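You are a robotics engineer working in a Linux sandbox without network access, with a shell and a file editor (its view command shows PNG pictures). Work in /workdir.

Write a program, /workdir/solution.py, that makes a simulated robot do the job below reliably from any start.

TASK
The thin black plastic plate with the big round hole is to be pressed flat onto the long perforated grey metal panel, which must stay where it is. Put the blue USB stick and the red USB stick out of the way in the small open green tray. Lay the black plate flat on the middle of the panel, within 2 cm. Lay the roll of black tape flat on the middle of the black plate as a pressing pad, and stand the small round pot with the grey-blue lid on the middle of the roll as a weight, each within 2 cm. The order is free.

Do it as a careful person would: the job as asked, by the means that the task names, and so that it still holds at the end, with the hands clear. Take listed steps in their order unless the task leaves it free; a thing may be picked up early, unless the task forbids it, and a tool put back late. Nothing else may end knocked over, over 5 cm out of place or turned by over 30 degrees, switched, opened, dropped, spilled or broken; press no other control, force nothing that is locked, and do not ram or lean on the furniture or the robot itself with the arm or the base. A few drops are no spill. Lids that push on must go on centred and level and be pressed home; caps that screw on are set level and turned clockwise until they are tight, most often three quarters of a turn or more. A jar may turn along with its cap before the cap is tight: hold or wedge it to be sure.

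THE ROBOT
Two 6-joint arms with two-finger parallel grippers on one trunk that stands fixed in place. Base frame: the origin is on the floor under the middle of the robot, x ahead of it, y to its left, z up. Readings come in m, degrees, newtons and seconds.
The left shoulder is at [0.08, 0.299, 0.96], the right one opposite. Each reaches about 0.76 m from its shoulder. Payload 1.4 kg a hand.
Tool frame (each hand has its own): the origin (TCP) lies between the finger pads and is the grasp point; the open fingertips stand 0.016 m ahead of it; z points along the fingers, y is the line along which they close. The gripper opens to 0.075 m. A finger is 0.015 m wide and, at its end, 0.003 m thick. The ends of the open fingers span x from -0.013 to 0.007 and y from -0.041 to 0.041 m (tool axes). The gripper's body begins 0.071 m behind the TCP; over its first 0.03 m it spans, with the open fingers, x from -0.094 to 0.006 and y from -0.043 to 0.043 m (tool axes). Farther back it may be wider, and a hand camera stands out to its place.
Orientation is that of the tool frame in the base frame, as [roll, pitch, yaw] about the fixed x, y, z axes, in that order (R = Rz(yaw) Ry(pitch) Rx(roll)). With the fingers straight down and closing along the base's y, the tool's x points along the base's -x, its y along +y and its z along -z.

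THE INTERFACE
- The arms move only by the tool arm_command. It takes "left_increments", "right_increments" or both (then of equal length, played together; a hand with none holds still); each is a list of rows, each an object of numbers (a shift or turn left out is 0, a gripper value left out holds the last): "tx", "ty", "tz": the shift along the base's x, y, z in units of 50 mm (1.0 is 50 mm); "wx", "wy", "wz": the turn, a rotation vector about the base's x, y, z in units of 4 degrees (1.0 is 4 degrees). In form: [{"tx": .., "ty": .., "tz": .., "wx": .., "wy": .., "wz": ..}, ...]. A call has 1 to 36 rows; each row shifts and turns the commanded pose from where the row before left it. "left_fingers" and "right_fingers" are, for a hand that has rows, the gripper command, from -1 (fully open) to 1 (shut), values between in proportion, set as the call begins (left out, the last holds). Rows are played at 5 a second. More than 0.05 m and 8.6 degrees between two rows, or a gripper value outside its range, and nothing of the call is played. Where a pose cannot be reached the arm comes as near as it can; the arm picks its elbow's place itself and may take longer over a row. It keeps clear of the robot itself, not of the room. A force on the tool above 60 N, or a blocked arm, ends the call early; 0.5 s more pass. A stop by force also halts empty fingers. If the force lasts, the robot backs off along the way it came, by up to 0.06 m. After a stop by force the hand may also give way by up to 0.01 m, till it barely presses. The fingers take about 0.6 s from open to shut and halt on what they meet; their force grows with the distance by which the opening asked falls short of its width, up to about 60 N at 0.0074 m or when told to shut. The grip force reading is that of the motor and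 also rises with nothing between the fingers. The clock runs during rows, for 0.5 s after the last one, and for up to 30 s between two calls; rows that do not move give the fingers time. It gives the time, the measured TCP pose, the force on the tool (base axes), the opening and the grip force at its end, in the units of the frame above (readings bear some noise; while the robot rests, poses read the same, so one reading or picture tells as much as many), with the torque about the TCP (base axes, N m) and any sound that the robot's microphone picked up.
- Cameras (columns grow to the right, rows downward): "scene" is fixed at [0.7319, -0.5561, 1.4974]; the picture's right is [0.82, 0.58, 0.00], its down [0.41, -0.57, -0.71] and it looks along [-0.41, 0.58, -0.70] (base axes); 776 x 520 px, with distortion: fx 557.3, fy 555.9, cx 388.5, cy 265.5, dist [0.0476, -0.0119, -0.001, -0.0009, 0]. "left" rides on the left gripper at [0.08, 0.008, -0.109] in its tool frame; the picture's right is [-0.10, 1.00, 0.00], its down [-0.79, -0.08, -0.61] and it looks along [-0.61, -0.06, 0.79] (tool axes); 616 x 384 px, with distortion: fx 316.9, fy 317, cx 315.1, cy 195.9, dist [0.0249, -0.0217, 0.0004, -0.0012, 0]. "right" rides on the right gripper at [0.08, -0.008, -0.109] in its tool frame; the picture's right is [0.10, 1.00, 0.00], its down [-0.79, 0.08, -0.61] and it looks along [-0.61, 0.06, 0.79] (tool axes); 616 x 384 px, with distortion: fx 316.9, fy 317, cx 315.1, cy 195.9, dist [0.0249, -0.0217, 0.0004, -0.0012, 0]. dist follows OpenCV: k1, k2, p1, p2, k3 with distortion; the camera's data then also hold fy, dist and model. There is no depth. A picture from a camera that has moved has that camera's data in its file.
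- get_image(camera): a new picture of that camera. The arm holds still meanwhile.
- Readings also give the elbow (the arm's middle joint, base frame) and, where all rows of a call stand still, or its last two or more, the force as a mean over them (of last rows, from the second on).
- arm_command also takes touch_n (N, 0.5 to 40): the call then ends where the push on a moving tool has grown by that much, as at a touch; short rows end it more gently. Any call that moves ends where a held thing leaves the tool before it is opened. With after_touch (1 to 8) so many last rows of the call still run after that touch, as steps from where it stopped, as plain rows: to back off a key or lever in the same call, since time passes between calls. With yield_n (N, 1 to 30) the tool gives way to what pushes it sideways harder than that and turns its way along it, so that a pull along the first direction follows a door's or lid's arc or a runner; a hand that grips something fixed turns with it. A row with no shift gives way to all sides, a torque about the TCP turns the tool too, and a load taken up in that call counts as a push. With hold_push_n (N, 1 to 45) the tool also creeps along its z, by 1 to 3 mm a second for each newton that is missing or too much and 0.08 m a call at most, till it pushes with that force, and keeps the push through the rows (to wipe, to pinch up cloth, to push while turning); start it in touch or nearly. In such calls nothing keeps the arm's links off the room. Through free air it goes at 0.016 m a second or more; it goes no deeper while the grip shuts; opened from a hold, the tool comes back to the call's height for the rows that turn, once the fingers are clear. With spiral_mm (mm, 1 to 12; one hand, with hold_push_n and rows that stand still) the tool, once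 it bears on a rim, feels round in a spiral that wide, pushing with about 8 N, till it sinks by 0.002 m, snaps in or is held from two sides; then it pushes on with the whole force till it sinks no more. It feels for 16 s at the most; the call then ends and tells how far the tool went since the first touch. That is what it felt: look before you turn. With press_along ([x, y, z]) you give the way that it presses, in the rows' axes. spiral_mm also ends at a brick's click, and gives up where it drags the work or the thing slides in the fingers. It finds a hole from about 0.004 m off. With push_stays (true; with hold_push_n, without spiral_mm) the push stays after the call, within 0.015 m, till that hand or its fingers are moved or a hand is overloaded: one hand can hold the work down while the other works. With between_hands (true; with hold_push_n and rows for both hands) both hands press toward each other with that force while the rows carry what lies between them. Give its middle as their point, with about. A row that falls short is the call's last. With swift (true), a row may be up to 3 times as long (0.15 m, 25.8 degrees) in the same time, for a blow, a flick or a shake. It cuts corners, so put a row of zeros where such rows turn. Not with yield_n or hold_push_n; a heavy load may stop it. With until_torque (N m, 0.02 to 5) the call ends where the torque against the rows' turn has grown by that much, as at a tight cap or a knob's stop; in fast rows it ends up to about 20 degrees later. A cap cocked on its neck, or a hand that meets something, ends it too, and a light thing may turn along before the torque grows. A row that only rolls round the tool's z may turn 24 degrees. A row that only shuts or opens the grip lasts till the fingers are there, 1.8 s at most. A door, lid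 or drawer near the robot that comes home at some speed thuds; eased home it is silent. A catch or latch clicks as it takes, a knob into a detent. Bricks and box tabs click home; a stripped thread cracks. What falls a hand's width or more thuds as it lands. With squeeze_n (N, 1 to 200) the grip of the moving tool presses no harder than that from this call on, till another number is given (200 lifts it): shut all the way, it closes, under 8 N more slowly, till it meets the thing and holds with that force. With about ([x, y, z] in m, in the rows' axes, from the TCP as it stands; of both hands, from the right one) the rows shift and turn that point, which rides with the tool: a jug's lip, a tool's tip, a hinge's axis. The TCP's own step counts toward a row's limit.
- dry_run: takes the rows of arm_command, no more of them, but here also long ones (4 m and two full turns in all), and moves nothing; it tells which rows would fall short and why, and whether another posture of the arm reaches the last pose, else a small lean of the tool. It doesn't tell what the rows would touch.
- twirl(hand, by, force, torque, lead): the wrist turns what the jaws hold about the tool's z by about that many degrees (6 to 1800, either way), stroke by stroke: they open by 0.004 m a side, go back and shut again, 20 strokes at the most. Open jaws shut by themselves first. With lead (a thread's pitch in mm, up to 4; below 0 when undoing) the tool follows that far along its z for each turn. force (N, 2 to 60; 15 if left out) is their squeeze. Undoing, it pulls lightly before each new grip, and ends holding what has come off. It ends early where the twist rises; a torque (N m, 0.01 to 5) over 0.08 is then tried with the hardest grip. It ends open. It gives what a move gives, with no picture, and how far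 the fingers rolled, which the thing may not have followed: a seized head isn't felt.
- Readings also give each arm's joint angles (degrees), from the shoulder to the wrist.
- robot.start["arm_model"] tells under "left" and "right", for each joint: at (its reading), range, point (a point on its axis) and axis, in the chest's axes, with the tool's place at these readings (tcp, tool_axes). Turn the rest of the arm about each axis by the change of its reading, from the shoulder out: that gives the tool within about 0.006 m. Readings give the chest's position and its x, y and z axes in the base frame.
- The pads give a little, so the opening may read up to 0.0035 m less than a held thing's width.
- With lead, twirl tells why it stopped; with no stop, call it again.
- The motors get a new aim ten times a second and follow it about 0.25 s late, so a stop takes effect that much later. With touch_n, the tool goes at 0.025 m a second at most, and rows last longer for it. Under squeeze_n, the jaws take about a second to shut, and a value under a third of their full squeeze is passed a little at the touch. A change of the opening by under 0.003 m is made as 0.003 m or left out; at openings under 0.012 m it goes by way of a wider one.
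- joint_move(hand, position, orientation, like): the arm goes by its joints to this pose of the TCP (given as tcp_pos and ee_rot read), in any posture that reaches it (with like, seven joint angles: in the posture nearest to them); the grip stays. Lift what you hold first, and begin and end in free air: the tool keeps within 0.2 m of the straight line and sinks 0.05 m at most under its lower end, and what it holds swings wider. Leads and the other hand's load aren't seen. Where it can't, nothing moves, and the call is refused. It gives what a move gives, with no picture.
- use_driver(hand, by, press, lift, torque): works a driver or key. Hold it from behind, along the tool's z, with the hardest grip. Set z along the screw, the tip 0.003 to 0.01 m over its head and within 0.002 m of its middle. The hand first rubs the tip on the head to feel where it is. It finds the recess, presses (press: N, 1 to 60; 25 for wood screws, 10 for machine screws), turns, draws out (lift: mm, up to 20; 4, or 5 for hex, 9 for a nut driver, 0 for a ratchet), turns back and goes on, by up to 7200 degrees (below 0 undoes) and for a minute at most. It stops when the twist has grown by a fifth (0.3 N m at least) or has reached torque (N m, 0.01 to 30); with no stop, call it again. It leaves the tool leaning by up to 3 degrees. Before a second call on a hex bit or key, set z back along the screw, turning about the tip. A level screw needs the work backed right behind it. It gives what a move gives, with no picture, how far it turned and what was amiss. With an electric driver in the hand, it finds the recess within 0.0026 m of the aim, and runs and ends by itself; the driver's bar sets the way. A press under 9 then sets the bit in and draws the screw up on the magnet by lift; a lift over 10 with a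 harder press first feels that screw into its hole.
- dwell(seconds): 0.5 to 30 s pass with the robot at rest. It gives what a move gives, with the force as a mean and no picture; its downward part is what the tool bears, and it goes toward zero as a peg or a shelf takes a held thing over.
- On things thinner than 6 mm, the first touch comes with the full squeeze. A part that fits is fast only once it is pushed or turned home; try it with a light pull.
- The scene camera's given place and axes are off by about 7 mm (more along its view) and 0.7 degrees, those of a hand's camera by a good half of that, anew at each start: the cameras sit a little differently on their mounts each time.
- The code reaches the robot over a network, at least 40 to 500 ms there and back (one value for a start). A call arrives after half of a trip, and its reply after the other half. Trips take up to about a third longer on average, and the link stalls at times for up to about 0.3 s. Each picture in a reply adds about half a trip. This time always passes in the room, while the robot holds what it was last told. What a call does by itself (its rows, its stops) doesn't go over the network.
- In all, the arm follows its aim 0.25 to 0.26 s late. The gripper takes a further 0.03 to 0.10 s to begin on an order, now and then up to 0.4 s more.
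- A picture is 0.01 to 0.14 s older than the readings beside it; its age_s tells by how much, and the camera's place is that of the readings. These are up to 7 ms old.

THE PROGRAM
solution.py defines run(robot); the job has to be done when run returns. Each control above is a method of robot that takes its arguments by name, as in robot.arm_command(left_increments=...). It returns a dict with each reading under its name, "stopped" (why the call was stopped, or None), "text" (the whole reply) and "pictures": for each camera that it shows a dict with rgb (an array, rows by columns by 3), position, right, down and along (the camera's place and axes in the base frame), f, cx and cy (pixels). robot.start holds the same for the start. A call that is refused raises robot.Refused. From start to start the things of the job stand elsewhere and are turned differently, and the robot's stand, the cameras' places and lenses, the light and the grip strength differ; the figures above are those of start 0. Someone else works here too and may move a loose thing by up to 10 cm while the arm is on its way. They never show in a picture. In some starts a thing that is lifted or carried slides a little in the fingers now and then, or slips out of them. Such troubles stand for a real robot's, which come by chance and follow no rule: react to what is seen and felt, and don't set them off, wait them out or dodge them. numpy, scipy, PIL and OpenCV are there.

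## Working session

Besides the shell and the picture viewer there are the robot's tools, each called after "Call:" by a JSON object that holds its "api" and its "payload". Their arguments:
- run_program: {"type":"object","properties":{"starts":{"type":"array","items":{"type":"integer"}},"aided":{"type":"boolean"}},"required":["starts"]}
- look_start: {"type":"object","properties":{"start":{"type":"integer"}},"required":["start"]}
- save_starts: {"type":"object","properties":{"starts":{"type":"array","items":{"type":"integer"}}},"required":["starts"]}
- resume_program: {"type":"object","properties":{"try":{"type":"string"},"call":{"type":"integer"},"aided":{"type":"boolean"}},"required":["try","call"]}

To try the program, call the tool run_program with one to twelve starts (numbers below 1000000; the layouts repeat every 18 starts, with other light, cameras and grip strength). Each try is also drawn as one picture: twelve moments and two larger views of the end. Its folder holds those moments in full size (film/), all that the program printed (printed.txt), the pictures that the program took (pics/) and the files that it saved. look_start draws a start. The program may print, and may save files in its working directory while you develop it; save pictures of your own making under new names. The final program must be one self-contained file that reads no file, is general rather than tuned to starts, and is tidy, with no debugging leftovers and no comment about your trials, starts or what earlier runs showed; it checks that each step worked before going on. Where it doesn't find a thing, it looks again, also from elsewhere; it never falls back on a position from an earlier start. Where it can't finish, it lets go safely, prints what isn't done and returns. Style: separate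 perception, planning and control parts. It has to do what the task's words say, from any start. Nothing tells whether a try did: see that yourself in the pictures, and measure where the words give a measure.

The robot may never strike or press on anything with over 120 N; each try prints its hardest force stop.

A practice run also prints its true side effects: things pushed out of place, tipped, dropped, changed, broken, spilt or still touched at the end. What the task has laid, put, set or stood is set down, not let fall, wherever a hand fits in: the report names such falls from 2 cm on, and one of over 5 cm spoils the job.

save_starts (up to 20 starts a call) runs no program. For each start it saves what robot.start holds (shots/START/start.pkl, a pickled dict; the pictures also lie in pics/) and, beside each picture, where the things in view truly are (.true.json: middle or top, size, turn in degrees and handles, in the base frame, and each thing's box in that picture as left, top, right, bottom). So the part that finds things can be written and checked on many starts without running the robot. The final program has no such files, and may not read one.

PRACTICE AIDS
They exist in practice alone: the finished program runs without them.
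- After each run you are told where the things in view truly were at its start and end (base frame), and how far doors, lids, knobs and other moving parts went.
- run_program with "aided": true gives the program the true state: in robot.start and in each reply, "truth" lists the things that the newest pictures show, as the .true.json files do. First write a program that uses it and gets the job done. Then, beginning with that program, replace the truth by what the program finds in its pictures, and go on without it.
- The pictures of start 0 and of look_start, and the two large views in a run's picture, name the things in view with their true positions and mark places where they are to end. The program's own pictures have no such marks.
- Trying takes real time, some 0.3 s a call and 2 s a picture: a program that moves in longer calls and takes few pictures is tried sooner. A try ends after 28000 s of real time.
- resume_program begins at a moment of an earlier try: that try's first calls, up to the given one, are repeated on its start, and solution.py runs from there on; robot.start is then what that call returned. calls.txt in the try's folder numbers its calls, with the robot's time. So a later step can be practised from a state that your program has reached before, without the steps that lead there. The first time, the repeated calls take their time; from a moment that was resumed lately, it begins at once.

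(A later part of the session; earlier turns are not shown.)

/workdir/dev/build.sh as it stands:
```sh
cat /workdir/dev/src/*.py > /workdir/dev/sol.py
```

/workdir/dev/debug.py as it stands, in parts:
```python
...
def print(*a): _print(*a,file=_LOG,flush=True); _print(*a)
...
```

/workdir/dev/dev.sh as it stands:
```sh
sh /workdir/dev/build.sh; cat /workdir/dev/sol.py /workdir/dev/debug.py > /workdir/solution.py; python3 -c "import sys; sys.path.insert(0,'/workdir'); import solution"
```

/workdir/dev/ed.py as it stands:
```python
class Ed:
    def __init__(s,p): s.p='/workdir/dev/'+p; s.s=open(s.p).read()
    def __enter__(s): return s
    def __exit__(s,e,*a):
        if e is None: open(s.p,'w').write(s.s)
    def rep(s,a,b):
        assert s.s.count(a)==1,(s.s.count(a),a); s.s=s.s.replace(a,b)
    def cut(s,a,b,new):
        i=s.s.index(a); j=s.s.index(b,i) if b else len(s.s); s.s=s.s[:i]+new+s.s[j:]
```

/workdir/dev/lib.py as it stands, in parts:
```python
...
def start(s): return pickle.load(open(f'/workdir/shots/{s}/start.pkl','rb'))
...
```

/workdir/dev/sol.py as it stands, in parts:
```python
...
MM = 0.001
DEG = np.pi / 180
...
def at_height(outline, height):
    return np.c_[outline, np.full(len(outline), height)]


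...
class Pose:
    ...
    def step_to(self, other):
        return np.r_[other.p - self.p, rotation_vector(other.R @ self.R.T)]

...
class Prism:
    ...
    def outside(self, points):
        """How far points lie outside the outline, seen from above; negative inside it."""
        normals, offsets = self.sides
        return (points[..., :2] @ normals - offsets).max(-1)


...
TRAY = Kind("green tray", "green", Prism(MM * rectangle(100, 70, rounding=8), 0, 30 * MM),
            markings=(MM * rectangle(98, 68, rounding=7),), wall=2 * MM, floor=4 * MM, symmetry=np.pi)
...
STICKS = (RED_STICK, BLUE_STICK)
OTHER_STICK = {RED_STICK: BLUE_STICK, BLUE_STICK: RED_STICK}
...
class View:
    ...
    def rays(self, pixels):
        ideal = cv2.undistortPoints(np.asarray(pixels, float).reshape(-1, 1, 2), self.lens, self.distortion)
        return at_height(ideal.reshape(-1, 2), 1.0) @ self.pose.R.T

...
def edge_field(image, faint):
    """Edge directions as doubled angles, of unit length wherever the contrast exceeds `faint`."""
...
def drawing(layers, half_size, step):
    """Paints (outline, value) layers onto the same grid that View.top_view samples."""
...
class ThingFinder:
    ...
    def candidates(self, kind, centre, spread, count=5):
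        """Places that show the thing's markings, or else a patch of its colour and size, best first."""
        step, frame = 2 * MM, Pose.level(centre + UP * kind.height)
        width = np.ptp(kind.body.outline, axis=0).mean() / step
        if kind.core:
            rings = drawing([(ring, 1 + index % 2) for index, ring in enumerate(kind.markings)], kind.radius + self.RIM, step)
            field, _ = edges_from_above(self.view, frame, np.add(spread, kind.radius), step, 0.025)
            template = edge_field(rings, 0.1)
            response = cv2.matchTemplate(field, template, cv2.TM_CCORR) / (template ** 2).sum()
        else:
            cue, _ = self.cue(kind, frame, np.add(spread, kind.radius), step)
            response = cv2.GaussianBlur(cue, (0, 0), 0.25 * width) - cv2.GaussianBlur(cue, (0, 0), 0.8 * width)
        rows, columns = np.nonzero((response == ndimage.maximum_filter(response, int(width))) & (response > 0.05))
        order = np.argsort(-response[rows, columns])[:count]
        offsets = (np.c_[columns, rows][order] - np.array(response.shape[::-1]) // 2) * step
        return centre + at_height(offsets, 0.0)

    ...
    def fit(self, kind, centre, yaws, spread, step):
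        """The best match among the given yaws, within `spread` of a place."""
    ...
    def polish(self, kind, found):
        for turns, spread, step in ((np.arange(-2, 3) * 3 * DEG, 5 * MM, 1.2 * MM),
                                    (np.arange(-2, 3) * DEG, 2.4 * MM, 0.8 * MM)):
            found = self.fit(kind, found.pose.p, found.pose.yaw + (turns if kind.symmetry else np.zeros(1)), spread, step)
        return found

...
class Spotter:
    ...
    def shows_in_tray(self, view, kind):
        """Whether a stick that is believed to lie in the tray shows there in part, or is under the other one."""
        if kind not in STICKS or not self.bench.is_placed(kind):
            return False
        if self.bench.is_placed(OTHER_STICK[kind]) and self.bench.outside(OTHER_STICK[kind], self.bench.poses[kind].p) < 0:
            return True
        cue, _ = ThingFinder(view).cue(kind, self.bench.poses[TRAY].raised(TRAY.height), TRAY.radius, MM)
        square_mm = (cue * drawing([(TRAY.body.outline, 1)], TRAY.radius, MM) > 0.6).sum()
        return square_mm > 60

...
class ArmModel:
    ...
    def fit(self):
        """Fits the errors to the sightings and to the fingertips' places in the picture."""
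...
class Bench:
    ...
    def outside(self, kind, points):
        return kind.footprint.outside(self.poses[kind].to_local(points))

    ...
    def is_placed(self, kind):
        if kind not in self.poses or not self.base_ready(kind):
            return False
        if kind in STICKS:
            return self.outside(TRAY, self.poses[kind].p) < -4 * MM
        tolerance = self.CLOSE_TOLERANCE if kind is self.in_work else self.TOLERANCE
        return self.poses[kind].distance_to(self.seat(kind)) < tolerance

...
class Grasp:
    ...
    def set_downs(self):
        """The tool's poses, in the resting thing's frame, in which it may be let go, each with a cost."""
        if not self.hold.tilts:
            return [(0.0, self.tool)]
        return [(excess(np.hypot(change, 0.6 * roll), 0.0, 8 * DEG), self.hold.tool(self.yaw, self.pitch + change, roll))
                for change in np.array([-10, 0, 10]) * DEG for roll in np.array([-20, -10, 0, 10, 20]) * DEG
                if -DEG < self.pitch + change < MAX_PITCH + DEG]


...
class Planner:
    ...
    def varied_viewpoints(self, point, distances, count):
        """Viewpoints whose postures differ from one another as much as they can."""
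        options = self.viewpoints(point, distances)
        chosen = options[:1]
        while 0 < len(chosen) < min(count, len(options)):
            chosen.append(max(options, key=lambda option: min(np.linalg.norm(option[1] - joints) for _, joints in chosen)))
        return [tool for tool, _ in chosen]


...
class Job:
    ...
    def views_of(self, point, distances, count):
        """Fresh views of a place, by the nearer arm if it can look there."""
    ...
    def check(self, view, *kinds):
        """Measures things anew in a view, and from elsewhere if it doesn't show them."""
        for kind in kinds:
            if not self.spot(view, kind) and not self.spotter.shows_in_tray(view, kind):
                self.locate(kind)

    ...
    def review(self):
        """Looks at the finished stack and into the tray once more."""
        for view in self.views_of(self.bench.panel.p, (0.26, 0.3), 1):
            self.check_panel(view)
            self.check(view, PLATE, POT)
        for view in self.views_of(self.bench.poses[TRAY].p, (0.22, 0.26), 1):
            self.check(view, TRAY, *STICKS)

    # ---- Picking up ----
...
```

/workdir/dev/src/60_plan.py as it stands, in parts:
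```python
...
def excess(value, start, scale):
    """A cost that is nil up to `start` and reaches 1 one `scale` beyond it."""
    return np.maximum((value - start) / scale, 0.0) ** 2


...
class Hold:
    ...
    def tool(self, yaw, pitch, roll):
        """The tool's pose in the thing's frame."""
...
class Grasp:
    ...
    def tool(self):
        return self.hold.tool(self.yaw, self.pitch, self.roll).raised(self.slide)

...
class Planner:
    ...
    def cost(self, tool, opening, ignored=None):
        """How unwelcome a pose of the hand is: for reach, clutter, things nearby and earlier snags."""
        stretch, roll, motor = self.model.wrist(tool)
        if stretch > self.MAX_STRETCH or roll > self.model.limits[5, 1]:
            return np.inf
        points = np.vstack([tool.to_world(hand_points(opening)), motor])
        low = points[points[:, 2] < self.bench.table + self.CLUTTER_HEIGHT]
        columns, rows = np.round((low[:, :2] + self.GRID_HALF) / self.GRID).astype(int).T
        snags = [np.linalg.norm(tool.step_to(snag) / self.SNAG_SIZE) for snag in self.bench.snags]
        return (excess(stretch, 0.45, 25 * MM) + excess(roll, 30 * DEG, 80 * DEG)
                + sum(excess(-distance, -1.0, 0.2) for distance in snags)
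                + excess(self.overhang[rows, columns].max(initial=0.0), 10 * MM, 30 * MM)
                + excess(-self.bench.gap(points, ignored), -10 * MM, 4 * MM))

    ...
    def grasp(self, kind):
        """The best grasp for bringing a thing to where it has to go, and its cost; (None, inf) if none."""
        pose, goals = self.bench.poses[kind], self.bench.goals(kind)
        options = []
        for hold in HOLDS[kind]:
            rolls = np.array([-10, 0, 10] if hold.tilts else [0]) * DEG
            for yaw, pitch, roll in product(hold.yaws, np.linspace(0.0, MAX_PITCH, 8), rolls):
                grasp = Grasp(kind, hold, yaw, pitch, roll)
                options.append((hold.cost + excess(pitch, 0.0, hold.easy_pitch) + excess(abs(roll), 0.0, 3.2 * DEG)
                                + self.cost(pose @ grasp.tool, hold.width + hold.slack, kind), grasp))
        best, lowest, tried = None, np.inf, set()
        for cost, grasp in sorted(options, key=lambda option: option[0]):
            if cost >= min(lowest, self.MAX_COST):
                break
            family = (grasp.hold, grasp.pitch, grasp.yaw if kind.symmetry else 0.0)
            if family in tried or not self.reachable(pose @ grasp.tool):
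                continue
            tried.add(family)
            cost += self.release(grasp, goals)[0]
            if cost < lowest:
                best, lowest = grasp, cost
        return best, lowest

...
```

```bash
cd /workdir/dev; python - <<'E'
from ed import Ed
with Ed('src/60_plan.py') as e:
    e.rep('''        snags = [np.linalg.norm(tool.step_to(snag)''','''        overhang = self.overhang[rows, columns].max(initial=0.0)
        snags = [np.linalg.norm(tool.step_to(snag)''')
    e.rep('''excess(self.overhang[rows, columns].max(initial=0.0), 10 * MM, 30 * MM)''','''excess(overhang, 10 * MM, 30 * MM) + excess(overhang, 50 * MM, 10 * MM)''')
    e.rep("np.array([-10, 0, 10] if hold.tilts else [0])","np.array([-10, -5, 0, 5, 10] if hold.tilts else [0])")
E
export OMP_NUM_THREADS=1 OPENBLAS_NUM_THREADS=1; (python tp.py 0 5 > /tmp/o0.txt & python tp.py 1 5 > /tmp/o1.txt; wait); sh dev.sh;  (python tp.py 0 5 > /tmp/n0.txt & python tp.py 1 5 > /tmp/n1.txt; wait); python - <<'E'
import re
for p in '01':
    for a,b in zip(open(f'/tmp/o{p}.txt'),open(f'/tmp/n{p}.txt')):
        A,B=a.strip().split(' | '),b.strip().split(' | ')
        key=lambda s:re.findall(r' [ywpr][-0-9>]+',s)
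        print(a.split(']')[0],b.split(']')[0])
        for x,y in zip(A,B):
            if key(x)!=key(y): print('    ',x.split('] ')[-1],'  =>  ',y.split('] ')[-1][5:])
E
```

```text
0 [85, 39 0 [84, 38
     blue  c9.6+8.8 y-90>47 w18 p30>30 r0>0 s0.44>0.46 cg38 gap2/4 1s   =>    c15.4+8.8 y-85>47 w18 p30>30 r10>0 s0.39>0.46 cg53 gap2/4 1s
2 [72, 54 2 [72, 54
     blue  c8.3+9.9 y-95>20 w18 p20>30 r0>0 s0.47>0.46 cg35 gap0/5 1s   =>    c14.6+9.9 y-93>20 w18 p20>30 r5>0 s0.44>0.46 cg34 gap0/5 1s
4 [67, 34 4 [67, 34
     blue  c8.1+7.4 y-86>34 w18 p30>30 r0>0 s0.46>0.46 cg38 gap2/3 1s   =>    c14.2+7.4 y-83>34 w18 p30>30 r5>0 s0.44>0.46 cg45 gap2/3 1s
6 [60, 29 6 [60, 29
     blue  c10.8+7.8 y-86>26 w18 p35>35 r0>0 s0.49>0.47 cg37 gap1/3 1s   =>    c14.2+9.3 y-82>26 w18 p25>35 r10>0 s0.45>0.47 cg47 gap1/3 1s
8 [66, 28 8 [66, 28
     blue  c11.6+10.9 y-87>4 w18 p35>35 r0>0 s0.48>0.50 cg37 gap1/3 1s   =>    c14.2+12.5 y-83>4 w18 p25>35 r10>0 s0.44>0.50 cg50 gap1/3 1s
10 [82, 41 10 [82, 40
     blue  c8.5+6.9 y-84>25 w18 p30>30 r0>0 s0.42>0.38 cg37 gap2/3 1s   =>    c13.6+7.5 y-80>25 w18 p25>25 r10>0 s0.38>0.40 cg43 gap2/3 1s
     black c4.2+0.1 y6>6 w20 p15>15 r0>0 s0.27>0.39 cg57 0s   =>    c5.6+0.0 y6>6 w20 p20>20 r0>0 s0.25>0.37 cg75 0s
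12 [67, 57 12 [67, 55
     blue  c7.8+9.7 y-96>-1 w18 p35>35 r0>8 s0.46>0.49 cg37 gap2/3 1s   =>    c14.2+11.3 y-92>-1 w18 p25>35 r10>8 s0.43>0.49 cg50 gap2/3 1s
14 [89, 35 14 [88, 35
     blue  c6.1+7.6 y-88>32 w18 p35>35 r0>-8 s0.42>0.41 cg38 gap2/3 1s   =>    c11.1+7.6 y-85>32 w18 p35>35 r5>-8 s0.40>0.41 cg46 gap2/3 1s
     black c5.8+0.0 y2>2 w20 p20>20 r0>0 s0.26>0.35 cg74 0s   =>    c7.9+1.4 y92>82 w22 p15>15 r0>0 s0.26>0.39 cg73 0s
16 [79, 54 16 [79, 54
     blue  c6.5+7.7 y-84>68 w18 p25>25 r0>-9 s0.42>0.41 cg37 gap2/3 1s   =>    c11.8+8.2 y-81>72 w18 p30>30 r5>0 s0.39>0.44 cg45 gap2/3 1s
1 [75, 73 1 [75, 73
     blue  c8.9+7.1 y-94>-20 w18 p30>30 r0>0 s0.44>0.44 cg38 gap2/3 1s   =>    c14.3+7.1 y-89>-20 w18 p30>30 r10>0 s0.40>0.44 cg53 gap2/3 1s
3 [67, 56 3 [67, 56
     blue  c8.2+10.7 y-90>-16 w18 p35>35 r0>8 s0.45>0.48 cg39 gap3/6 1s   =>    c14.4+10.7 y-87>-16 w18 p35>35 r5>8 s0.42>0.48 cg45 gap3/6 1s
5 [77, 45 5 [77, 44
     blue  c7.9+7.9 y-91>50 w18 p25>25 r0>0 s0.45>0.40 cg37 gap2/3 1s   =>    c13.0+8.3 y-88>50 w18 p20>20 r10>0 s0.41>0.42 cg33 gap2/3 1s
     black c4.0+0.1 y-2>-2 w20 p15>15 r0>0 s0.29>0.40 cg56 0s   =>    c4.7+0.0 y-2>-2 w20 p20>20 r0>0 s0.27>0.38 cg74 0s
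7 [66, 29 7 [66, 29
     blue  c10.2+9.2 y-87>-24 w18 p35>35 r0>0 s0.48>0.49 cg37 gap1/3 1s   =>    c15.0+9.6 y-82>-19 w18 p30>30 r10>9 s0.44>0.48 cg52 gap1/3 1s
9 [42, 57 9 [42, 57
     blue  c13.3+7.9 y-92>-28 w18 p35>35 r0>0 s0.50>0.47 cg38 gap4/6 1s   =>    c13.4+8.6 y-87>-23 w18 p30>30 r10>9 s0.47>0.46 cg52 gap3/6 1s
11 [90, 34 11 [89, 34
     blue  c8.1+7.2 y-86>37 w18 p30>30 r0>0 s0.41>0.40 cg38 gap2/3 1s   =>    c14.3+7.2 y-83>37 w18 p30>30 r5>0 s0.39>0.40 cg46 gap2/3 1s
     black c4.7+0.2 y4>4 w20 p15>15 r0>0 s0.26>0.36 cg56 0s   =>    c7.4+0.0 y4>4 w20 p20>20 r0>0 s0.24>0.34 cg74 0s
13 [59, 59 13 [59, 59
     blue  c10.9+7.0 y-93>8 w18 p30>30 r0>0 s0.48>0.46 cg38 gap2/3 1s   =>    c15.9+7.2 y-87>8 w18 p35>35 r10>0 s0.44>0.43 cg53 gap1/3 1s
15 [83, 66 15 [83, 65
     blue  c8.8+7.1 y-87>11 w18 p30>30 r0>0 s0.42>0.39 cg37 gap2/3 1s   =>    c13.2+7.9 y-85>11 w18 p20>20 r5>0 s0.41>0.44 cg25 gap2/3 1s
17 [70, 29 17 [70, 29
     blue  c8.9+7.2 y-88>77 w18 p20>20 r0>-9 s0.48>0.45 cg35 gap3/3 1s   =>    c13.9+7.5 y-87>77 w18 p15>15 r5>-10 s0.46>0.46 cg19 gap3/3 1s
```

```bash
cd /workdir/dev; python - <<'E'
from ed import Ed
with Ed('src/60_plan.py') as e:
    e.rep(''' + excess(overhang, 50 * MM, 10 * MM)''','')
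    e.rep("np.array([-10, -5, 0, 5, 10] if hold.tilts else [0])","np.array([-10, 0, 10] if hold.tilts else [0])")
E
sh dev.sh; cat src/10_head.py src/20_models.py
```

```text
"""Put two USB sticks in a tray and stack a plate, a tape roll and a pot on a metal panel.

The arms' readings are some degrees off, so each arm is first calibrated by looking at the
perforated panel. From then on things are measured and moved in one common, level frame.
Lengths are in metres and angles in radians unless a name or comment says otherwise.

Parts: geometry, models, perception, calibration, planning, control, and the job itself.
"""

from collections import Counter
from contextlib import suppress
from dataclasses import dataclass, replace
from functools import cached_property, lru_cache
from itertools import product

import cv2
import numpy as np
from scipy import ndimage
from scipy.optimize import least_squares
from scipy.spatial import ConvexHull
from scipy.spatial.transform import Rotation

MM = 0.001
DEG = np.pi / 180
UP = np.array([0.0, 0.0, 1.0])


# ======================================================================================
# Geometry
# ======================================================================================

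def rotation(vector):
    """The matrix of a rotation vector."""
    return cv2.Rodrigues(np.asarray(vector, float))[0]


def rotation_vector(matrix):
    return cv2.Rodrigues(matrix)[0].ravel()


def nearest_rotation(matrix):
    u, _, vt = np.linalg.svd(matrix)
    return u @ vt


def circle(radius, centre=(0.0, 0.0), corners=32):
    angles = np.arange(corners) * 2 * np.pi / corners
    return np.c_[np.cos(angles), np.sin(angles)] * radius + centre


def rectangle(length, width, centre=(0.0, 0.0), rounding=0.0):
    """Corners of a rectangle, anticlockwise, with its corners rounded by the given radius."""
    points = []
    for quadrant, (sx, sy) in enumerate(((1, 1), (-1, 1), (-1, -1), (1, -1))):
        for part in (0.0, 0.5, 1.0) if rounding else (0.0,):
            angle = (quadrant + part) * np.pi / 2
            points.append((sx * (length / 2 - rounding) + rounding * np.cos(angle),
                           sy * (width / 2 - rounding) + rounding * np.sin(angle)))
    return np.array(points) + centre


def hull(points):
    """The convex outline, anticlockwise, of points seen from above."""
    points = np.asarray(points)[:, :2]
    return points[ConvexHull(points).vertices]


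def at_height(outline, height):
    return np.c_[outline, np.full(len(outline), height)]


@dataclass(frozen=True, eq=False)
class Pose:
    """A rigid placement: origin p and axes R (as columns)."""
    p: np.ndarray
    R: np.ndarray

    @staticmethod
    def level(position, yaw=0.0):
        return Pose(np.array(position, float), rotation(UP * yaw))

    @property
    def yaw(self):
        return np.arctan2(self.R[1, 0], self.R[0, 0])

    def __matmul__(self, other):
        return Pose(self.p + self.R @ other.p, self.R @ other.R)

    def inverse(self):
        return Pose(-self.R.T @ self.p, self.R.T)

    def to_world(self, points):
        return np.asarray(points, float) @ self.R.T + self.p

    def to_local(self, points):
        return (np.asarray(points, float) - self.p) @ self.R

    def shifted(self, shift):
        return Pose(self.p + shift, self.R)

    def raised(self, height):
        return self.shifted(UP * height)

    def stepped(self, step):
        """This pose after a step (shift, rotation vector) given in the outer axes."""
        return Pose(self.p + step[:3], rotation(step[3:]) @ self.R)

    def step_to(self, other):
        return np.r_[other.p - self.p, rotation_vector(other.R @ self.R.T)]

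    def distance_to(self, other):
        """Horizontal distance between the origins."""
        return float(np.linalg.norm((other.p - self.p)[:2]))


def turn_between(first, second, period=2 * np.pi):
    """The size of the smallest turn between two yaws that repeat with the given period."""
    return abs((first - second + period / 2) % period - period / 2) if period else 0.0


def tool_axes(yaw=0.0, pitch=0.0, roll=0.0):
    """Axes of a hand that looks towards yaw, its fingers pitched forward from straight down."""
    return Rotation.from_euler("ZYX", [yaw, -pitch, roll]).as_matrix() @ np.diag([-1.0, 1.0, -1.0])


# ======================================================================================
# Models of the panel, the loose things and the hand
# ======================================================================================

PANEL_THICKNESS = 2 * MM
PANEL_OUTLINE = MM * np.array([
    (-175.2, -58.3), (-170.4, -59.1), (-169.9, -64.4), (-158.8, -64.9), (-158.8, -73.4),
    (-151.9, -73.4), (-151.9, -66.0), (-88.8, -66.0), (-88.3, -64.1), (-39.0, -66.3),
    (-37.9, -62.6), (53.8, -62.8), (54.3, -65.7), (62.3, -65.7), (62.8, -64.1), (108.4, -63.6),
    (109.0, -40.3), (138.6, -40.6), (140.8, -53.8), (156.7, -55.1), (156.1, -67.6),
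    (151.9, -67.6), (151.9, -73.2), (160.4, -73.2), (163.5, -66.3), (163.5, -51.8),
    (172.4, -51.4), (174.2, 5.3), (175.3, 73.6), (-22.0, 73.4), (-170.5, 66.6), (-174.2, 46.4)])
PANEL_MIDDLE = MM * np.array([-4.5, -3.0, 0.0])
PANEL_HOLES = [circle(r * MM, (x * MM, y * MM)) for x, y, r in (
    (-152.4, -24.7, 5), (-129.5, -25.2, 5), (-106.3, -25.2, 5), (-83.6, -25.6, 5),
    (-152.3, -4.4, 5), (-129.6, -4.9, 5), (-152.6, 17.0, 5), (-129.7, 17.1, 5),
    (-151.7, 37.4, 5), (-128.8, 38.2, 5), (-105.6, 38.8, 5), (-82.3, 38.6, 5),
    (-59.2, 57.1, 5), (-60.6, -46.5, 5), (-37.6, -46.4, 5), (-14.6, -46.9, 5),
    (-38.0, -26.1, 5), (-37.7, -3.8, 5), (-37.4, 17.7, 5), (9.0, -3.5, 5), (35.3, -31.5, 4.8),
    (54.8, -24.8, 5), (77.8, -45.6, 5), (101.5, -23.4, 5), (148.3, -24.3, 5),
    (-100.8, 8.4, 14.8), (86.0, 27.5, 9.4))]
PANEL_HOLES += [rectangle(w * MM, h * MM, (x * MM, y * MM)) for x, y, w, h in (
    (-0.1, -34.9, 15.2, 9.8), (20.9, -35.2, 15.2, 9.8),
    (-18.6, -19.8, 9.6, 16.4), (-18.4, 2.6, 9.6, 17.5))]
PANEL_MARKS = np.vstack([[hole.mean(0) for hole in PANEL_HOLES], PANEL_OUTLINE[[0, 16, 26, 28, 30]]])

FULL_OPENING = 75 * MM
# Cross-sections of a finger from its tip back: z, x from, x to (tool axes), thickness.
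FINGER_SECTIONS = MM * np.array([(15.5, -6, 5.5, 2.5), (-16, -30, 6, 7), (-52, -53, 6, 23.5),
                                 (-70, -66, 6, 23.5)])
FINGER_APEX = MM * np.array([5.8, 1.0, 14.8])
PAD_MIDLINE = MM * np.array([(0.0, 0.0, 15.5), (-12.0, 0.0, -16.0)])
GRIPPER_BODY = MM * np.array(list(product((-94, 6), (-45, 45), (-71, -101))))
CAMERA_BODY = MM * np.array(list(product((65, 95), (-25, 0, 25), (-100, -130))))
WRIST = MM * np.array([-44.0, 0.0, -166.0])
WRIST_LINK, WRIST_MOTOR_REACH, WRIST_MOTOR_RADIUS = 74 * MM, 95 * MM, 33 * MM


def finger_corners(opening, side, section):
    z, x_from, x_to, thickness = section
    return np.array([(x, side * (opening / 2 + t), z) for x in (x_from, x_to) for t in (0, thickness)])


@lru_cache(maxsize=None)
def hand_points(opening):
    """Points on the fingers, the gripper's body and the camera, in the tool frame."""
    sections = [a + (b - a) * part for a, b in zip(FINGER_SECTIONS[:2], FINGER_SECTIONS[1:])
                for part in np.arange(8) / 8]
    fingers = [finger_corners(opening, side, section) for side in (-1, 1) for section in sections]
    return np.vstack(fingers + [GRIPPER_BODY, CAMERA_BODY])
```

```bash
cd /workdir/dev; cat src/30_view.py; awk 'length>120{print FILENAME":"FNR": "length}' src/*.py
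```

```text
# ======================================================================================
# Perception
# ======================================================================================

@dataclass(frozen=True, eq=False)
class View:
    """A picture with its lens, its camera's pose, a mask of what isn't hidden, and the table's colour."""
    rgb: np.ndarray
    lens: np.ndarray
    distortion: np.ndarray
    pose: Pose
    free: np.ndarray
    table: np.ndarray = None

    @staticmethod
    def of(picture):
        axes = np.stack([picture["right"], picture["down"], picture["along"]], axis=1)
        lens = np.array([[picture["f"], 0, picture["cx"]],
                         [0, picture.get("fy", picture["f"]), picture["cy"]], [0, 0, 1.0]])
        return View(picture["rgb"], lens, np.array(picture.get("dist", np.zeros(5)), float),
                    Pose(np.array(picture["position"], float), nearest_rotation(axes)),
                    np.ones(picture["rgb"].shape[:2], np.float32))

    def seen_from(self, pose):
        return replace(self, pose=pose)

    def project(self, points):
        local = self.pose.to_local(points)
        depth = np.maximum(local[..., 2], 1e-3)
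        x, y = local[..., 0] / depth, local[..., 1] / depth
        r2 = np.minimum(x * x + y * y, 2.0)
        k1, k2, p1, p2, k3 = self.distortion
        gain = 1 + r2 * (k1 + r2 * (k2 + r2 * k3))
        u = x * gain + 2 * p1 * x * y + p2 * (r2 + 2 * x * x)
        v = y * gain + 2 * p2 * x * y + p1 * (r2 + 2 * y * y)
        return np.stack([self.lens[0, 0] * u + self.lens[0, 2], self.lens[1, 1] * v + self.lens[1, 2]], -1)

    def rays(self, pixels):
        ideal = cv2.undistortPoints(np.asarray(pixels, float).reshape(-1, 1, 2), self.lens, self.distortion)
        return at_height(ideal.reshape(-1, 2), 1.0) @ self.pose.R.T

    def top_view(self, frame, half_size, step, *images):
        """Resamples images onto the x-y plane of a frame; the frame's origin is the middle pixel."""
        nx, ny = np.round(np.broadcast_to(half_size, 2) / step).astype(int)
        x, y = np.meshgrid(np.arange(-nx, nx + 1) * step, np.arange(-ny, ny + 1) * step)
        pixels = self.project(frame.to_world(np.dstack([x, y, 0 * x]))).astype(np.float32)
        return [cv2.remap(image, pixels, None, cv2.INTER_LINEAR) for image in images]

    def without(self, solids):
        """This view with some convex solids, each given by its corners, masked out."""
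        hidden = np.zeros(self.free.shape, np.uint8)
        for corners in solids:
            if self.pose.to_local(corners)[:, 2].min() > 5 * MM:
                cv2.fillConvexPoly(hidden, cv2.convexHull(self.project(corners).astype(np.int32)), 1)
        return replace(self, free=self.free * (1 - cv2.dilate(hidden, np.ones((7, 7)))))

    def without_hand(self, tool, opening):
        """This view with the fingers and the gripper's body masked out."""
        parts = [np.vstack([finger_corners(opening, side, a), finger_corners(opening, side, b)])
                 for side in (-1, 1) for a, b in zip(FINGER_SECTIONS, FINGER_SECTIONS[1:])]
        parts.append(MM * np.array(list(product((5, -60), (-65, 65), (-62, -110)))))
        return self.without([tool.to_world(part) for part in parts])


def edge_field(image, faint):
    """Edge directions as doubled angles, of unit length wherever the contrast exceeds `faint`."""
    image = np.atleast_3d(cv2.GaussianBlur(image, (0, 0), 1.0))
    gy, gx = np.gradient(image, axis=(0, 1))
    strength = (gx * gx + gy * gy).sum(2) + faint ** 2
    field = np.dstack([(gx * gx - gy * gy).sum(2), (2 * gx * gy).sum(2)]) / strength[..., None]
    return field.astype(np.float32)


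def edges_from_above(view, frame, half_size, step, faint):
    """The edge field of a top view, blank where the picture shows nothing, and that mask."""
    rgb, free = view.top_view(frame, half_size, step, view.rgb, view.free)
    red, green, blue = np.moveaxis(np.log(rgb.astype(np.float32) + 10), 2, 0)
    channels = np.dstack([(red + green + blue) / 3, 1.5 * (red - (green + blue) / 2), 0.7 * (green - blue)])
    free = cv2.erode((free > 0.99).astype(np.float32), np.ones((7, 7)))
    return edge_field(channels, faint) * free[..., None], free


def drawing(layers, half_size, step):
    """Paints (outline, value) layers onto the same grid that View.top_view samples."""
    fine = 4
    half = np.round(np.broadcast_to(half_size, 2) / step).astype(int)
    canvas = np.zeros((2 * half[::-1] + 1) * fine, np.float32)
    for outline, value in layers:
        corners = (outline / step + half + 0.5) * fine - 0.5
        cv2.fillPoly(canvas, [np.round(corners * 16).astype(np.int32)], float(value), shift=4)
    return cv2.resize(canvas, None, fx=1 / fine, fy=1 / fine, interpolation=cv2.INTER_AREA)


def peak(scores):
    """The highest score and its offset (x, y) from the middle of the map, to a fraction of a pixel."""
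    row, column = np.unravel_index(scores.argmax(), scores.shape)
    offset = []
    for index, line in ((column, scores[row]), (row, scores[:, column])):
        fraction = 0.0
        if 0 < index < len(line) - 1:
            before, top, after = line[index - 1:index + 2]
            fraction = 0.5 * (before - after) / min(before + after - 2 * top, -1e-9)
        offset.append(index + fraction - (len(line) - 1) / 2)
    return float(scores[row, column]), np.array(offset)


@dataclass(frozen=True, eq=False)
class PanelSighting:
    """A camera pose measured against the panel, with the covariance of a step from it."""
    camera: Pose
    covariance: np.ndarray
    marks: int


class PanelFinder:
    """Finds the panel by its outline and holes. The panel's frame lies in its top face."""
    HALF_SIZE = np.array([204, 104]) * MM
    MIN_MARKS = 14

    def __init__(self):
        layers = [(PANEL_OUTLINE, 1)] + [(hole, 0) for hole in PANEL_HOLES]
        self.templates = {step: edge_field(drawing(layers, self.HALF_SIZE, step * MM), 0.1)
                          for step in (1, 2, 4)}

    def best_match(self, view, frames, spread, step):
        """The best score, and its frame, among the given frames each shifted by up to `spread`."""
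        template, best = self.templates[step], (-1.0, None)
        for frame in frames:
            field, _ = edges_from_above(view, frame, self.HALF_SIZE + spread, step * MM, 0.02)
            score, offset = peak(cv2.matchTemplate(field, template, cv2.TM_CCORR) / (template ** 2).sum())
            if score > best[0]:
                best = (score, frame @ Pose.level([*offset * step * MM, 0]))
        return best

    def refine(self, view, frame, turns, rises, spread):
        """Tries small turns, and heights along the line of sight, around a frame."""
        sight = (view.pose.p - frame.p) / (view.pose.p - frame.p)[2]
        frames = [Pose.level(frame.p + sight * rise, frame.yaw + turn) for turn in turns for rise in rises]
        return self.best_match(view, frames, spread, 2)

    def search(self, view, centre, heights):
        """Looks for the panel anywhere round a place; returns a score and its frame."""
        rough = [self.best_match(view, [Pose.level([*centre, height], yaw) for height in heights], 0.28, 4)
                 for yaw in np.arange(0, 360, 4) * DEG]
        rough.sort(key=lambda match: -match[0])
        return max((self.refine(view, frame, np.arange(-3, 4) * DEG, np.arange(-24, 25, 8) * MM, 12 * MM)
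                    for _, frame in rough[:4]), key=lambda match: match[0])

    def match_marks(self, view, frame, spread, patch):
        """Finds the holes and corners one by one; returns their model points and pixels."""
        field, _ = edges_from_above(view, frame, self.HALF_SIZE + spread * MM, MM, 0.01)
        found, places = [], []
        for index, mark in enumerate(PANEL_MARKS):
            size = np.ptp(PANEL_HOLES[index] - mark) / 2 / MM + 4 if index < len(PANEL_HOLES) else 12
            half = max(patch, int(size))
            x, y = np.round((mark + self.HALF_SIZE) / MM).astype(int) - half
            template = self.templates[1][y:y + 2 * half + 1, x:x + 2 * half + 1]
            window = field[y:y + 2 * (half + spread) + 1, x:x + 2 * (half + spread) + 1]
            score, offset = peak(cv2.matchTemplate(window, template, cv2.TM_CCORR) / (template ** 2).sum())
            if score > 0.4 and np.abs(offset).max() < spread:
                found.append(mark)
                places.append(mark + offset * MM)
        found, places = (at_height(np.reshape(points, (-1, 2)), 0.0) for points in (found, places))
        return found, view.project(frame.to_world(places))

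    def sight(self, view, panel, rough):
        """Measures the camera's pose against the panel; `rough` if the view's pose is far off."""
        frame = panel
        if rough:
            height = view.pose.p[2] - panel.p[2]
            _, frame = self.refine(view, panel, np.arange(-10, 11, 2) * DEG,
                                   height * np.array([-0.1, -0.05, 0, 0.05, 0.1]), 70 * MM)
        camera, prior = view.pose, np.repeat([0.03, 0.1], 3)
        for spread, patch in ((9, 24), (7, 14), (4, 9), (3, 9)):
            marks, pixels = self.match_marks(view.seen_from(camera), frame, spread, patch)
            if len(marks) < 6:
                return None
            points, frame = panel.to_world(marks), panel

            def misfit(step):
                seen = view.seen_from(view.pose.stepped(step)).project(points)
                return np.r_[(seen - pixels).ravel(), step / prior]

            start = least_squares(misfit, view.pose.step_to(camera), x_scale=0.01).x
            fit = least_squares(misfit, start, loss="cauchy", f_scale=0.7, x_scale=0.01)
            camera = view.pose.stepped(fit.x)
        good = int((np.linalg.norm(fit.fun[:-6].reshape(-1, 2), axis=1) < 1.2).sum())
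        if good < max(self.MIN_MARKS, 0.7 * len(marks)):
            return None
        return PanelSighting(camera, 0.6 ** 2 * np.linalg.inv(fit.jac.T @ fit.jac + np.diag(prior ** -2)), good)


def finger_apexes(opening):
    x, y, z = FINGER_APEX
    return np.array([(x, side * (opening / 2 + y), z) for side in (-1, 1)])


def find_fingertips(views, expected):
    """Pixels of the open fingers' apexes, from several pictures of one hand camera, or None."""
    zoom, half = 4, 32
    grey = np.max([cv2.GaussianBlur(view.rgb.mean(2).astype(np.float32), (0, 0), 0.6) for view in views], axis=0)
    tips = []
    for side, (u, v) in zip((-1, 1), np.round(expected).astype(int)):
        crop = cv2.resize(grey[v - half:v + half + 1, u - half:u + half + 1], None, fx=zoom, fy=zoom,
                          interpolation=cv2.INTER_CUBIC)
        dark, light = np.percentile(crop, (2, 70))
        labels, _ = ndimage.label(crop < (dark + light) / 2)
        bottom = labels[-1][labels[-1] > 0]
        if light < 1.3 * dark or not len(bottom):
            return None
        rows, columns = np.nonzero(labels == np.bincount(bottom).argmax())
        advance = -rows - 0.3 * side * columns
        apex = advance > advance.max() - zoom
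        if rows.min() == 0:
            return None
        tips.append((np.array([columns[apex].mean(), rows[apex].mean()]) + 0.5) / zoom - 0.5 + (u - half, v - half))
    offsets = np.array(tips) - expected
    return np.array(tips) if np.abs(offsets).max() < 24 and np.abs(offsets[0] - offsets[1]).max() < 9 else None

src/35_find.py:64: 126
src/35_find.py:128: 122
src/35_find.py:191: 123
src/60_plan.py:231: 121
src/60_plan.py:372: 123
```

```bash
cd /workdir/dev; python - <<'E'
from ed import Ed
with Ed('src/35_find.py') as e:
    e.rep('''            rings = drawing([(ring, 1 + index % 2) for index, ring in enumerate(kind.markings)], kind.radius + self.RIM, step)
''','''            rings = [(ring, 1 + index % 2) for index, ring in enumerate(kind.markings)]
''')
    e.rep("template = edge_field(rings, 0.1)","template = edge_field(drawing(rings, kind.radius + self.RIM, step), 0.1)")
    e.rep('''            found = self.fit(kind, found.pose.p, found.pose.yaw + (turns if kind.symmetry else np.zeros(1)), spread, step)
''','''            yaws = found.pose.yaw + (turns if kind.symmetry else np.zeros(1))
            found = self.fit(kind, found.pose.p, yaws, spread, step)
''')
    e.rep('''        if self.bench.is_placed(OTHER_STICK[kind]) and self.bench.outside(OTHER_STICK[kind], self.bench.poses[kind].p) < 0:
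''','''        other = OTHER_STICK[kind]
        if self.bench.is_placed(other) and self.bench.outside(other, self.bench.poses[kind].p) < 0:
''')
with Ed('src/60_plan.py') as e:
    e.rep('''        return [(excess(np.hypot(change, 0.6 * roll), 0.0, 8 * DEG), self.hold.tool(self.yaw, self.pitch + change, roll))
''','''        return [(excess(np.hypot(change, 0.6 * roll), 0.0, 8 * DEG),
                 self.hold.tool(self.yaw, self.pitch + change, roll))
''')
    e.rep('''            chosen.append(max(options, key=lambda option: min(np.linalg.norm(option[1] - joints) for _, joints in chosen)))
''','''            taken = np.array([joints for _, joints in chosen])
            chosen.append(max(options, key=lambda option: np.linalg.norm(taken - option[1], axis=1).min()))
''')
with Ed('src/80_job.py') as e:
    e.rep('''        for view in self.views_of(self.bench.poses[TRAY].p, (0.22, 0.26), 1):
            self.check(view, TRAY, *STICKS)
''','''        if TRAY in self.bench.poses:
            for view in self.views_of(self.bench.poses[TRAY].p, (0.22, 0.26), 1):
                self.check(view, TRAY, *STICKS)
''')
with Ed('src/30_view.py') as e:
    e.rep("    covariance: np.ndarray\n    marks: int\n","    covariance: np.ndarray\n")
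    e.rep("np.diag(prior ** -2)), good)","np.diag(prior ** -2)))")
E
sh build.sh; python - <<'E'
import ast,re,collections
src=open('sol.py').read(); t=ast.parse(src)
loads=collections.Counter()
for n in ast.walk(t):
    if isinstance(n,ast.Name) and isinstance(n.ctx,ast.Load): loads[n.id]+=1
    if isinstance(n,ast.Attribute) and isinstance(n.ctx,ast.Load): loads[n.attr]+=1
defs=set()
for n in ast.walk(t):
    if isinstance(n,(ast.FunctionDef,ast.ClassDef)): defs.add(n.name)
    if isinstance(n,ast.Name) and isinstance(n.ctx,ast.Store): defs.add(n.id)
    if isinstance(n,ast.Attribute) and isinstance(n.ctx,ast.Store): defs.add(n.attr)
    if isinstance(n,ast.alias): defs.add(n.asname or n.name)
print('unused',[d for d in defs if not loads[d]])
for f in ast.walk(t):
    if isinstance(f,ast.FunctionDef):
        L={n.id for n in ast.walk(f) if isinstance(n,ast.Name) and isinstance(n.ctx,ast.Load)}
        S={n.id for n in ast.walk(f) if isinstance(n,ast.Name) and isinstance(n.ctx,ast.Store)}|{a.arg for a in f.args.args}
        u=S-L-{'_','self'}
        if u: print(f.name,u)
print(max(map(len,src.split('\n'))), len(src.split('\n')))
print([i for i,m in enumerate(re.finditer(r'[^\n]\n\n(def|class|@|# ====)',src))], src.count('\n\n\n\n'))
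for m in re.finditer(r'([^\n]*)\n\n(def|class|@|# ====)[^\n]*',src):
    if m[1] and not m[1].startswith('# ==='): print(repr(m[0][-110:]))
E
grep -n "\.marks\|truth\|open(" sol.py; python mock.py "range(6)"
```

```text
unused ['rays', '_', '__init__', '__matmul__']
120 1743
[0, 1, 2, 3, 4, 5] 1
'= (PLATE, TAPE, POT)\n\n# ======================================================================================'
'eturn square_mm > 60\n\n# ======================================================================================'
0 0 red USB stick [-58.  -9.] carton 37 3s The job is done. 
1 1 pot [ 60. -52.] carton 35 3s The job is done. 
2 2 black plate [32. 69.] carton 8 3s The job is done. left blue USB stick work_on>pick_up>lower_fingers>lower>move end=True pt-1 [  39. -148.  193.] tcp [110. -65.  18.] head -95 pitch 10
3 3 pot [-20.  67.] carton 40 3s The job is done. 
4 4 pot [-48.  51.] carton 35 3s The job is done. 
5 5 tape roll [-41. -47.] carton 37 3s The job is done. 
```

```bash
cd /workdir/dev; python - <<'E'
from ed import Ed
import glob
with Ed('src/30_view.py') as e:
    e.rep('''    def rays(self, pixels):
        ideal = cv2.undistortPoints(np.asarray(pixels, float).reshape(-1, 1, 2), self.lens, self.distortion)
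        return at_height(ideal.reshape(-1, 2), 1.0) @ self.pose.R.T

''','')
for i,f in enumerate(sorted(glob.glob('src/*.py'))):
    s=open(f).read().strip('\n'); open(f,'w').write(('\n\n' if i else '')+s+'\n')
E
sh build.sh; python - <<'E'
import re
src=open('/workdir/dev/sol.py').read()
print([src[m.start()-60:m.end()+30] for m in re.finditer('\n\n\n\n',src)])
E
cp sol.py ../solution.py; cd ..; python -c "import solution"; grep -n "^\s*#" solution.py | grep -v "====" ; tail -12 solution.py
```

```text
[]
29:# Geometry
127:# Models of the panel, the loose things and the hand
153:# Cross-sections of a finger from its tip back: z, x from, x to (tool axes), thickness.
269:# Perception
682:# Calibration: where the hand truly is, given what the motors read
834:# Planning
1209:# Control
1222:    # Friction keeps each joint short of its command by an angle that grows with its load's lever.
1259:    # ---- Moving ----
1349:    # ---- Gripping ----
1361:    # ---- Looking ----
1377:# The job
1416:    # ---- Sharing the space ----
1440:    # ---- Looking ----
1550:    # ---- Picking up ----
1607:    # ---- Setting down ----
1691:    # ---- When something has gone wrong ----
        undone = self.bench.unplaced() if self.bench else STICKS + STACK
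        print("Not in place: " + ", ".join(kind.name for kind in undone) if undone else "The job is done.")


def run(robot):
    job = Job(robot)
    try:
        job.run()
    except Trouble as trouble:
        print(f"Giving up: {trouble}.")
    finally:
        job.finish()
```

Call:
{"api": "run_program", "payload": {"starts": [116]}}

```text
start 116: the program ran to its end; ended at 446 s after 271 calls; force stops 0; side effects: none; picture: runs/020_start116/film.png
truly, at the start (base frame, m): usb stick middle [0.564, 0.195, 0.72], turned 93.0 degrees; green sorting tray top [0.649, 0.48, 0.715], turned 154.0 degrees; usb stick middle [0.472, 0.231, 0.72], turned 93.0 degrees; black fan cover middle [0.462, 0.42, 0.715], turned 93.0 degrees; keyboard backing plate middle [0.502, 0.081, 0.714], turned 93.0 degrees; insulating tape middle [0.474, -0.169, 0.723], turned 68.0 degrees; thermal paste pot middle [0.525, -0.288, 0.726], turned 93.0 degrees; broken white clip middle [0.501, -0.043, 0.717], turned 103.0 degrees; paste spreader middle [0.449, 0.52, 0.716], turned 168.0 degrees; paste pot lid middle [0.525, -0.288, 0.74], turned 93.0 degrees
truly, at the end (base frame, m): usb stick middle [0.653, 0.471, 0.722], turned -170.0 degrees; green sorting tray top [0.648, 0.479, 0.715], turned 154.0 degrees; usb stick middle [0.624, 0.493, 0.722], turned -144.0 degrees; black fan cover middle [0.507, 0.08, 0.717], turned 93.0 degrees; keyboard backing plate middle [0.504, 0.079, 0.714], turned 92.0 degrees; insulating tape middle [0.5, 0.074, 0.729], turned 110.0 degrees; thermal paste pot middle [0.496, 0.07, 0.751], turned 132.0 degrees; paste spreader middle [0.449, 0.52, 0.716], turned 168.0 degrees; paste pot lid middle [0.496, 0.07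, 0.765], turned 132.0 degrees; black brush middle [0.445, 0.63, 0.72], turned 175.0 degrees
truly, parts that move: laptop lid turns from 0 (shut) to 125 (open) degrees: -0 at the start, -0 to -0 on the way, -0 at the end; top middle drawer unit drawer slides from 0 (shut) to 455 (open) mm: 0 at the start, 0 to 0 on the way, 0 at the end; alcohol spray trigger turns from 0 (shut) to 20 (open) degrees: -0 at the start, -0 to -0 on the way, -0 at the end; bench scale tare button slides from 0 (shut) to 2 (open) mm: -0 at the start, -0 to -0 on the way, -0 at the end; spray bottle trigger turns from 0 (shut) to 20 (open) degrees: -0 at the start, -0 to -0 on the way, -0 at the end
The red USB stick is in its place.
The blue USB stick is in its place.
A step failed: the black plate is no longer under the hand.
A step failed: the left arm was stopped: stopped in row 3 (left hand): the held thing left the tool; the commanded pose is now the measured one.
A step failed: the left arm was stopped: stopped in row 9 (left hand): the held thing left the tool; the commanded pose is now the measured one.
The black plate is in its place.
The tape roll is in its place.
The pot is in its place.
The job is done.
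```

View /workdir/runs/020_start116/film.png

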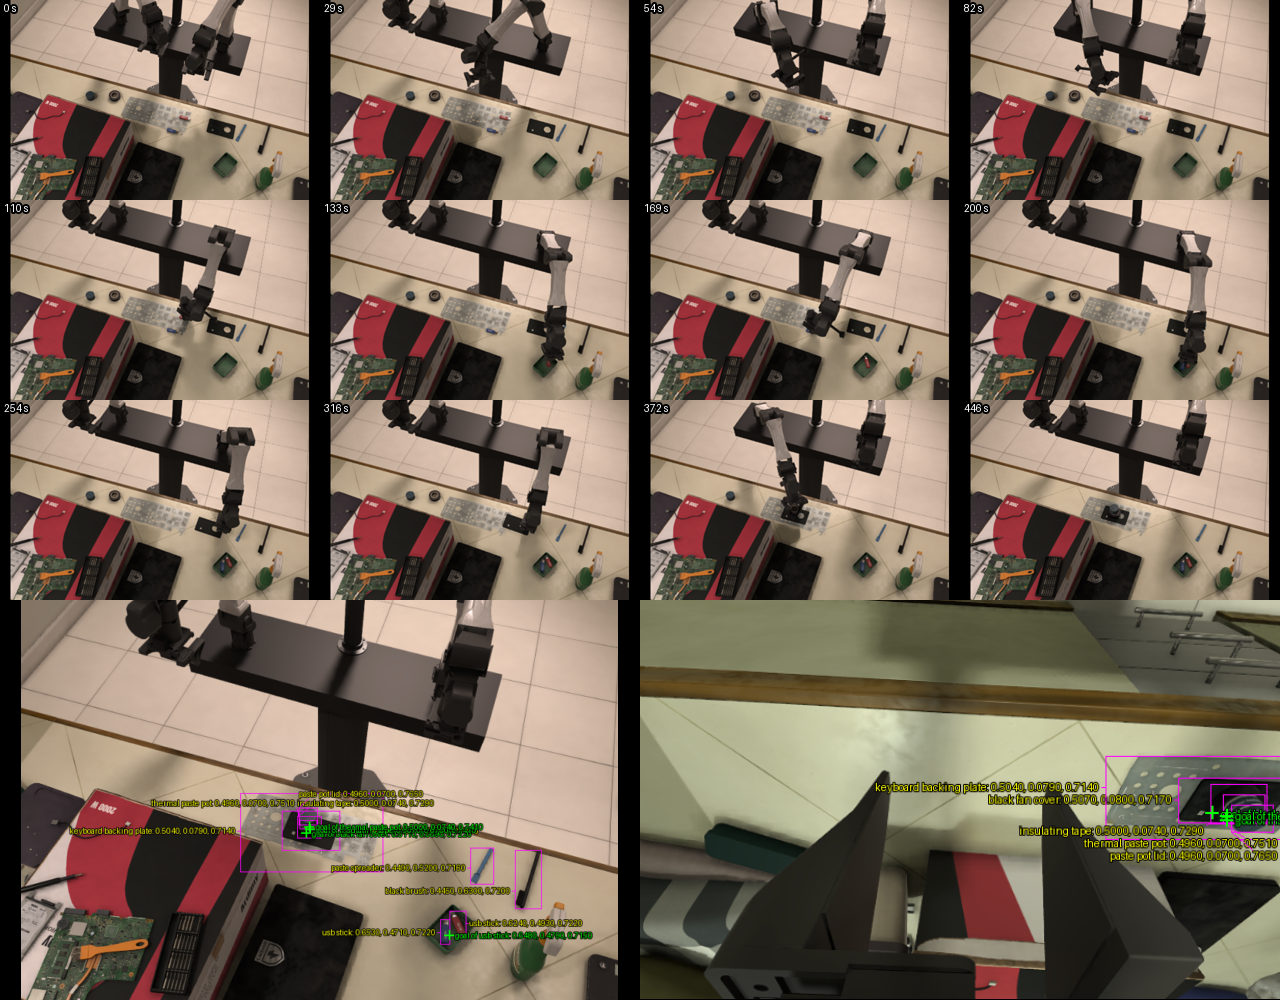

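```bash
cd /workdir/runs/020_start116; ls; sed -n 125,205p calls.txt | cut -c1-200 | grep -n "squeeze\|stop\|image" | head -30; sed -n 150,153p calls.txt | cut -c1-400;  grep -B3 "held thing left" ../01*/log.txt | grep "TEXT\|grip \|GRASP" | cut -c4-150
```

```text
calls.txt
film
film.png
pics
printed.txt
solution.py
1:125 232.3 s get_image
7:131 239.4 s get_image
23:147 260.9 s get_image
29:153 268.3 s get_image
46:170 291.8 s get_image
48:172 293.2 s get_image
50:174 294.6 s get_image
56:180 301.9 s get_image
150 265.6 s arm_command
151 266.9 s arm_command
152 268.1 s arm_command
153 268.3 s get_image
013_start8/log.txt-[160   269s]   grip 60.7 19.0 tip z 4.9
013_start8/log.txt:[162   274s]    TEXT stopped in row 10 (right hand): the held thing left the tool; the commanded pose is now the measured one []
014_start27/log.txt-[179   347s]   grip 45.2 16.3 tip z 4.9
014_start27/log.txt:[181   352s]    TEXT stopped in row 8 (right hand): the held thing left the tool; the commanded pose is now the measured one []
017_start37/log.txt-[124   224s]   grip 19.0 17.0 tip z 2.3
017_start37/log.txt:[126   229s]    TEXT stopped in row 13 (left hand): the held thing left the tool; the commanded pose is now the measured one []
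017_start39/log.txt-[249   392s]   grip 19.1 18.4 tip z 4.5
017_start39/log.txt:[251   395s]    TEXT stopped in row 3 (left hand): the held thing left the tool; the commanded pose is now the measured one []
```

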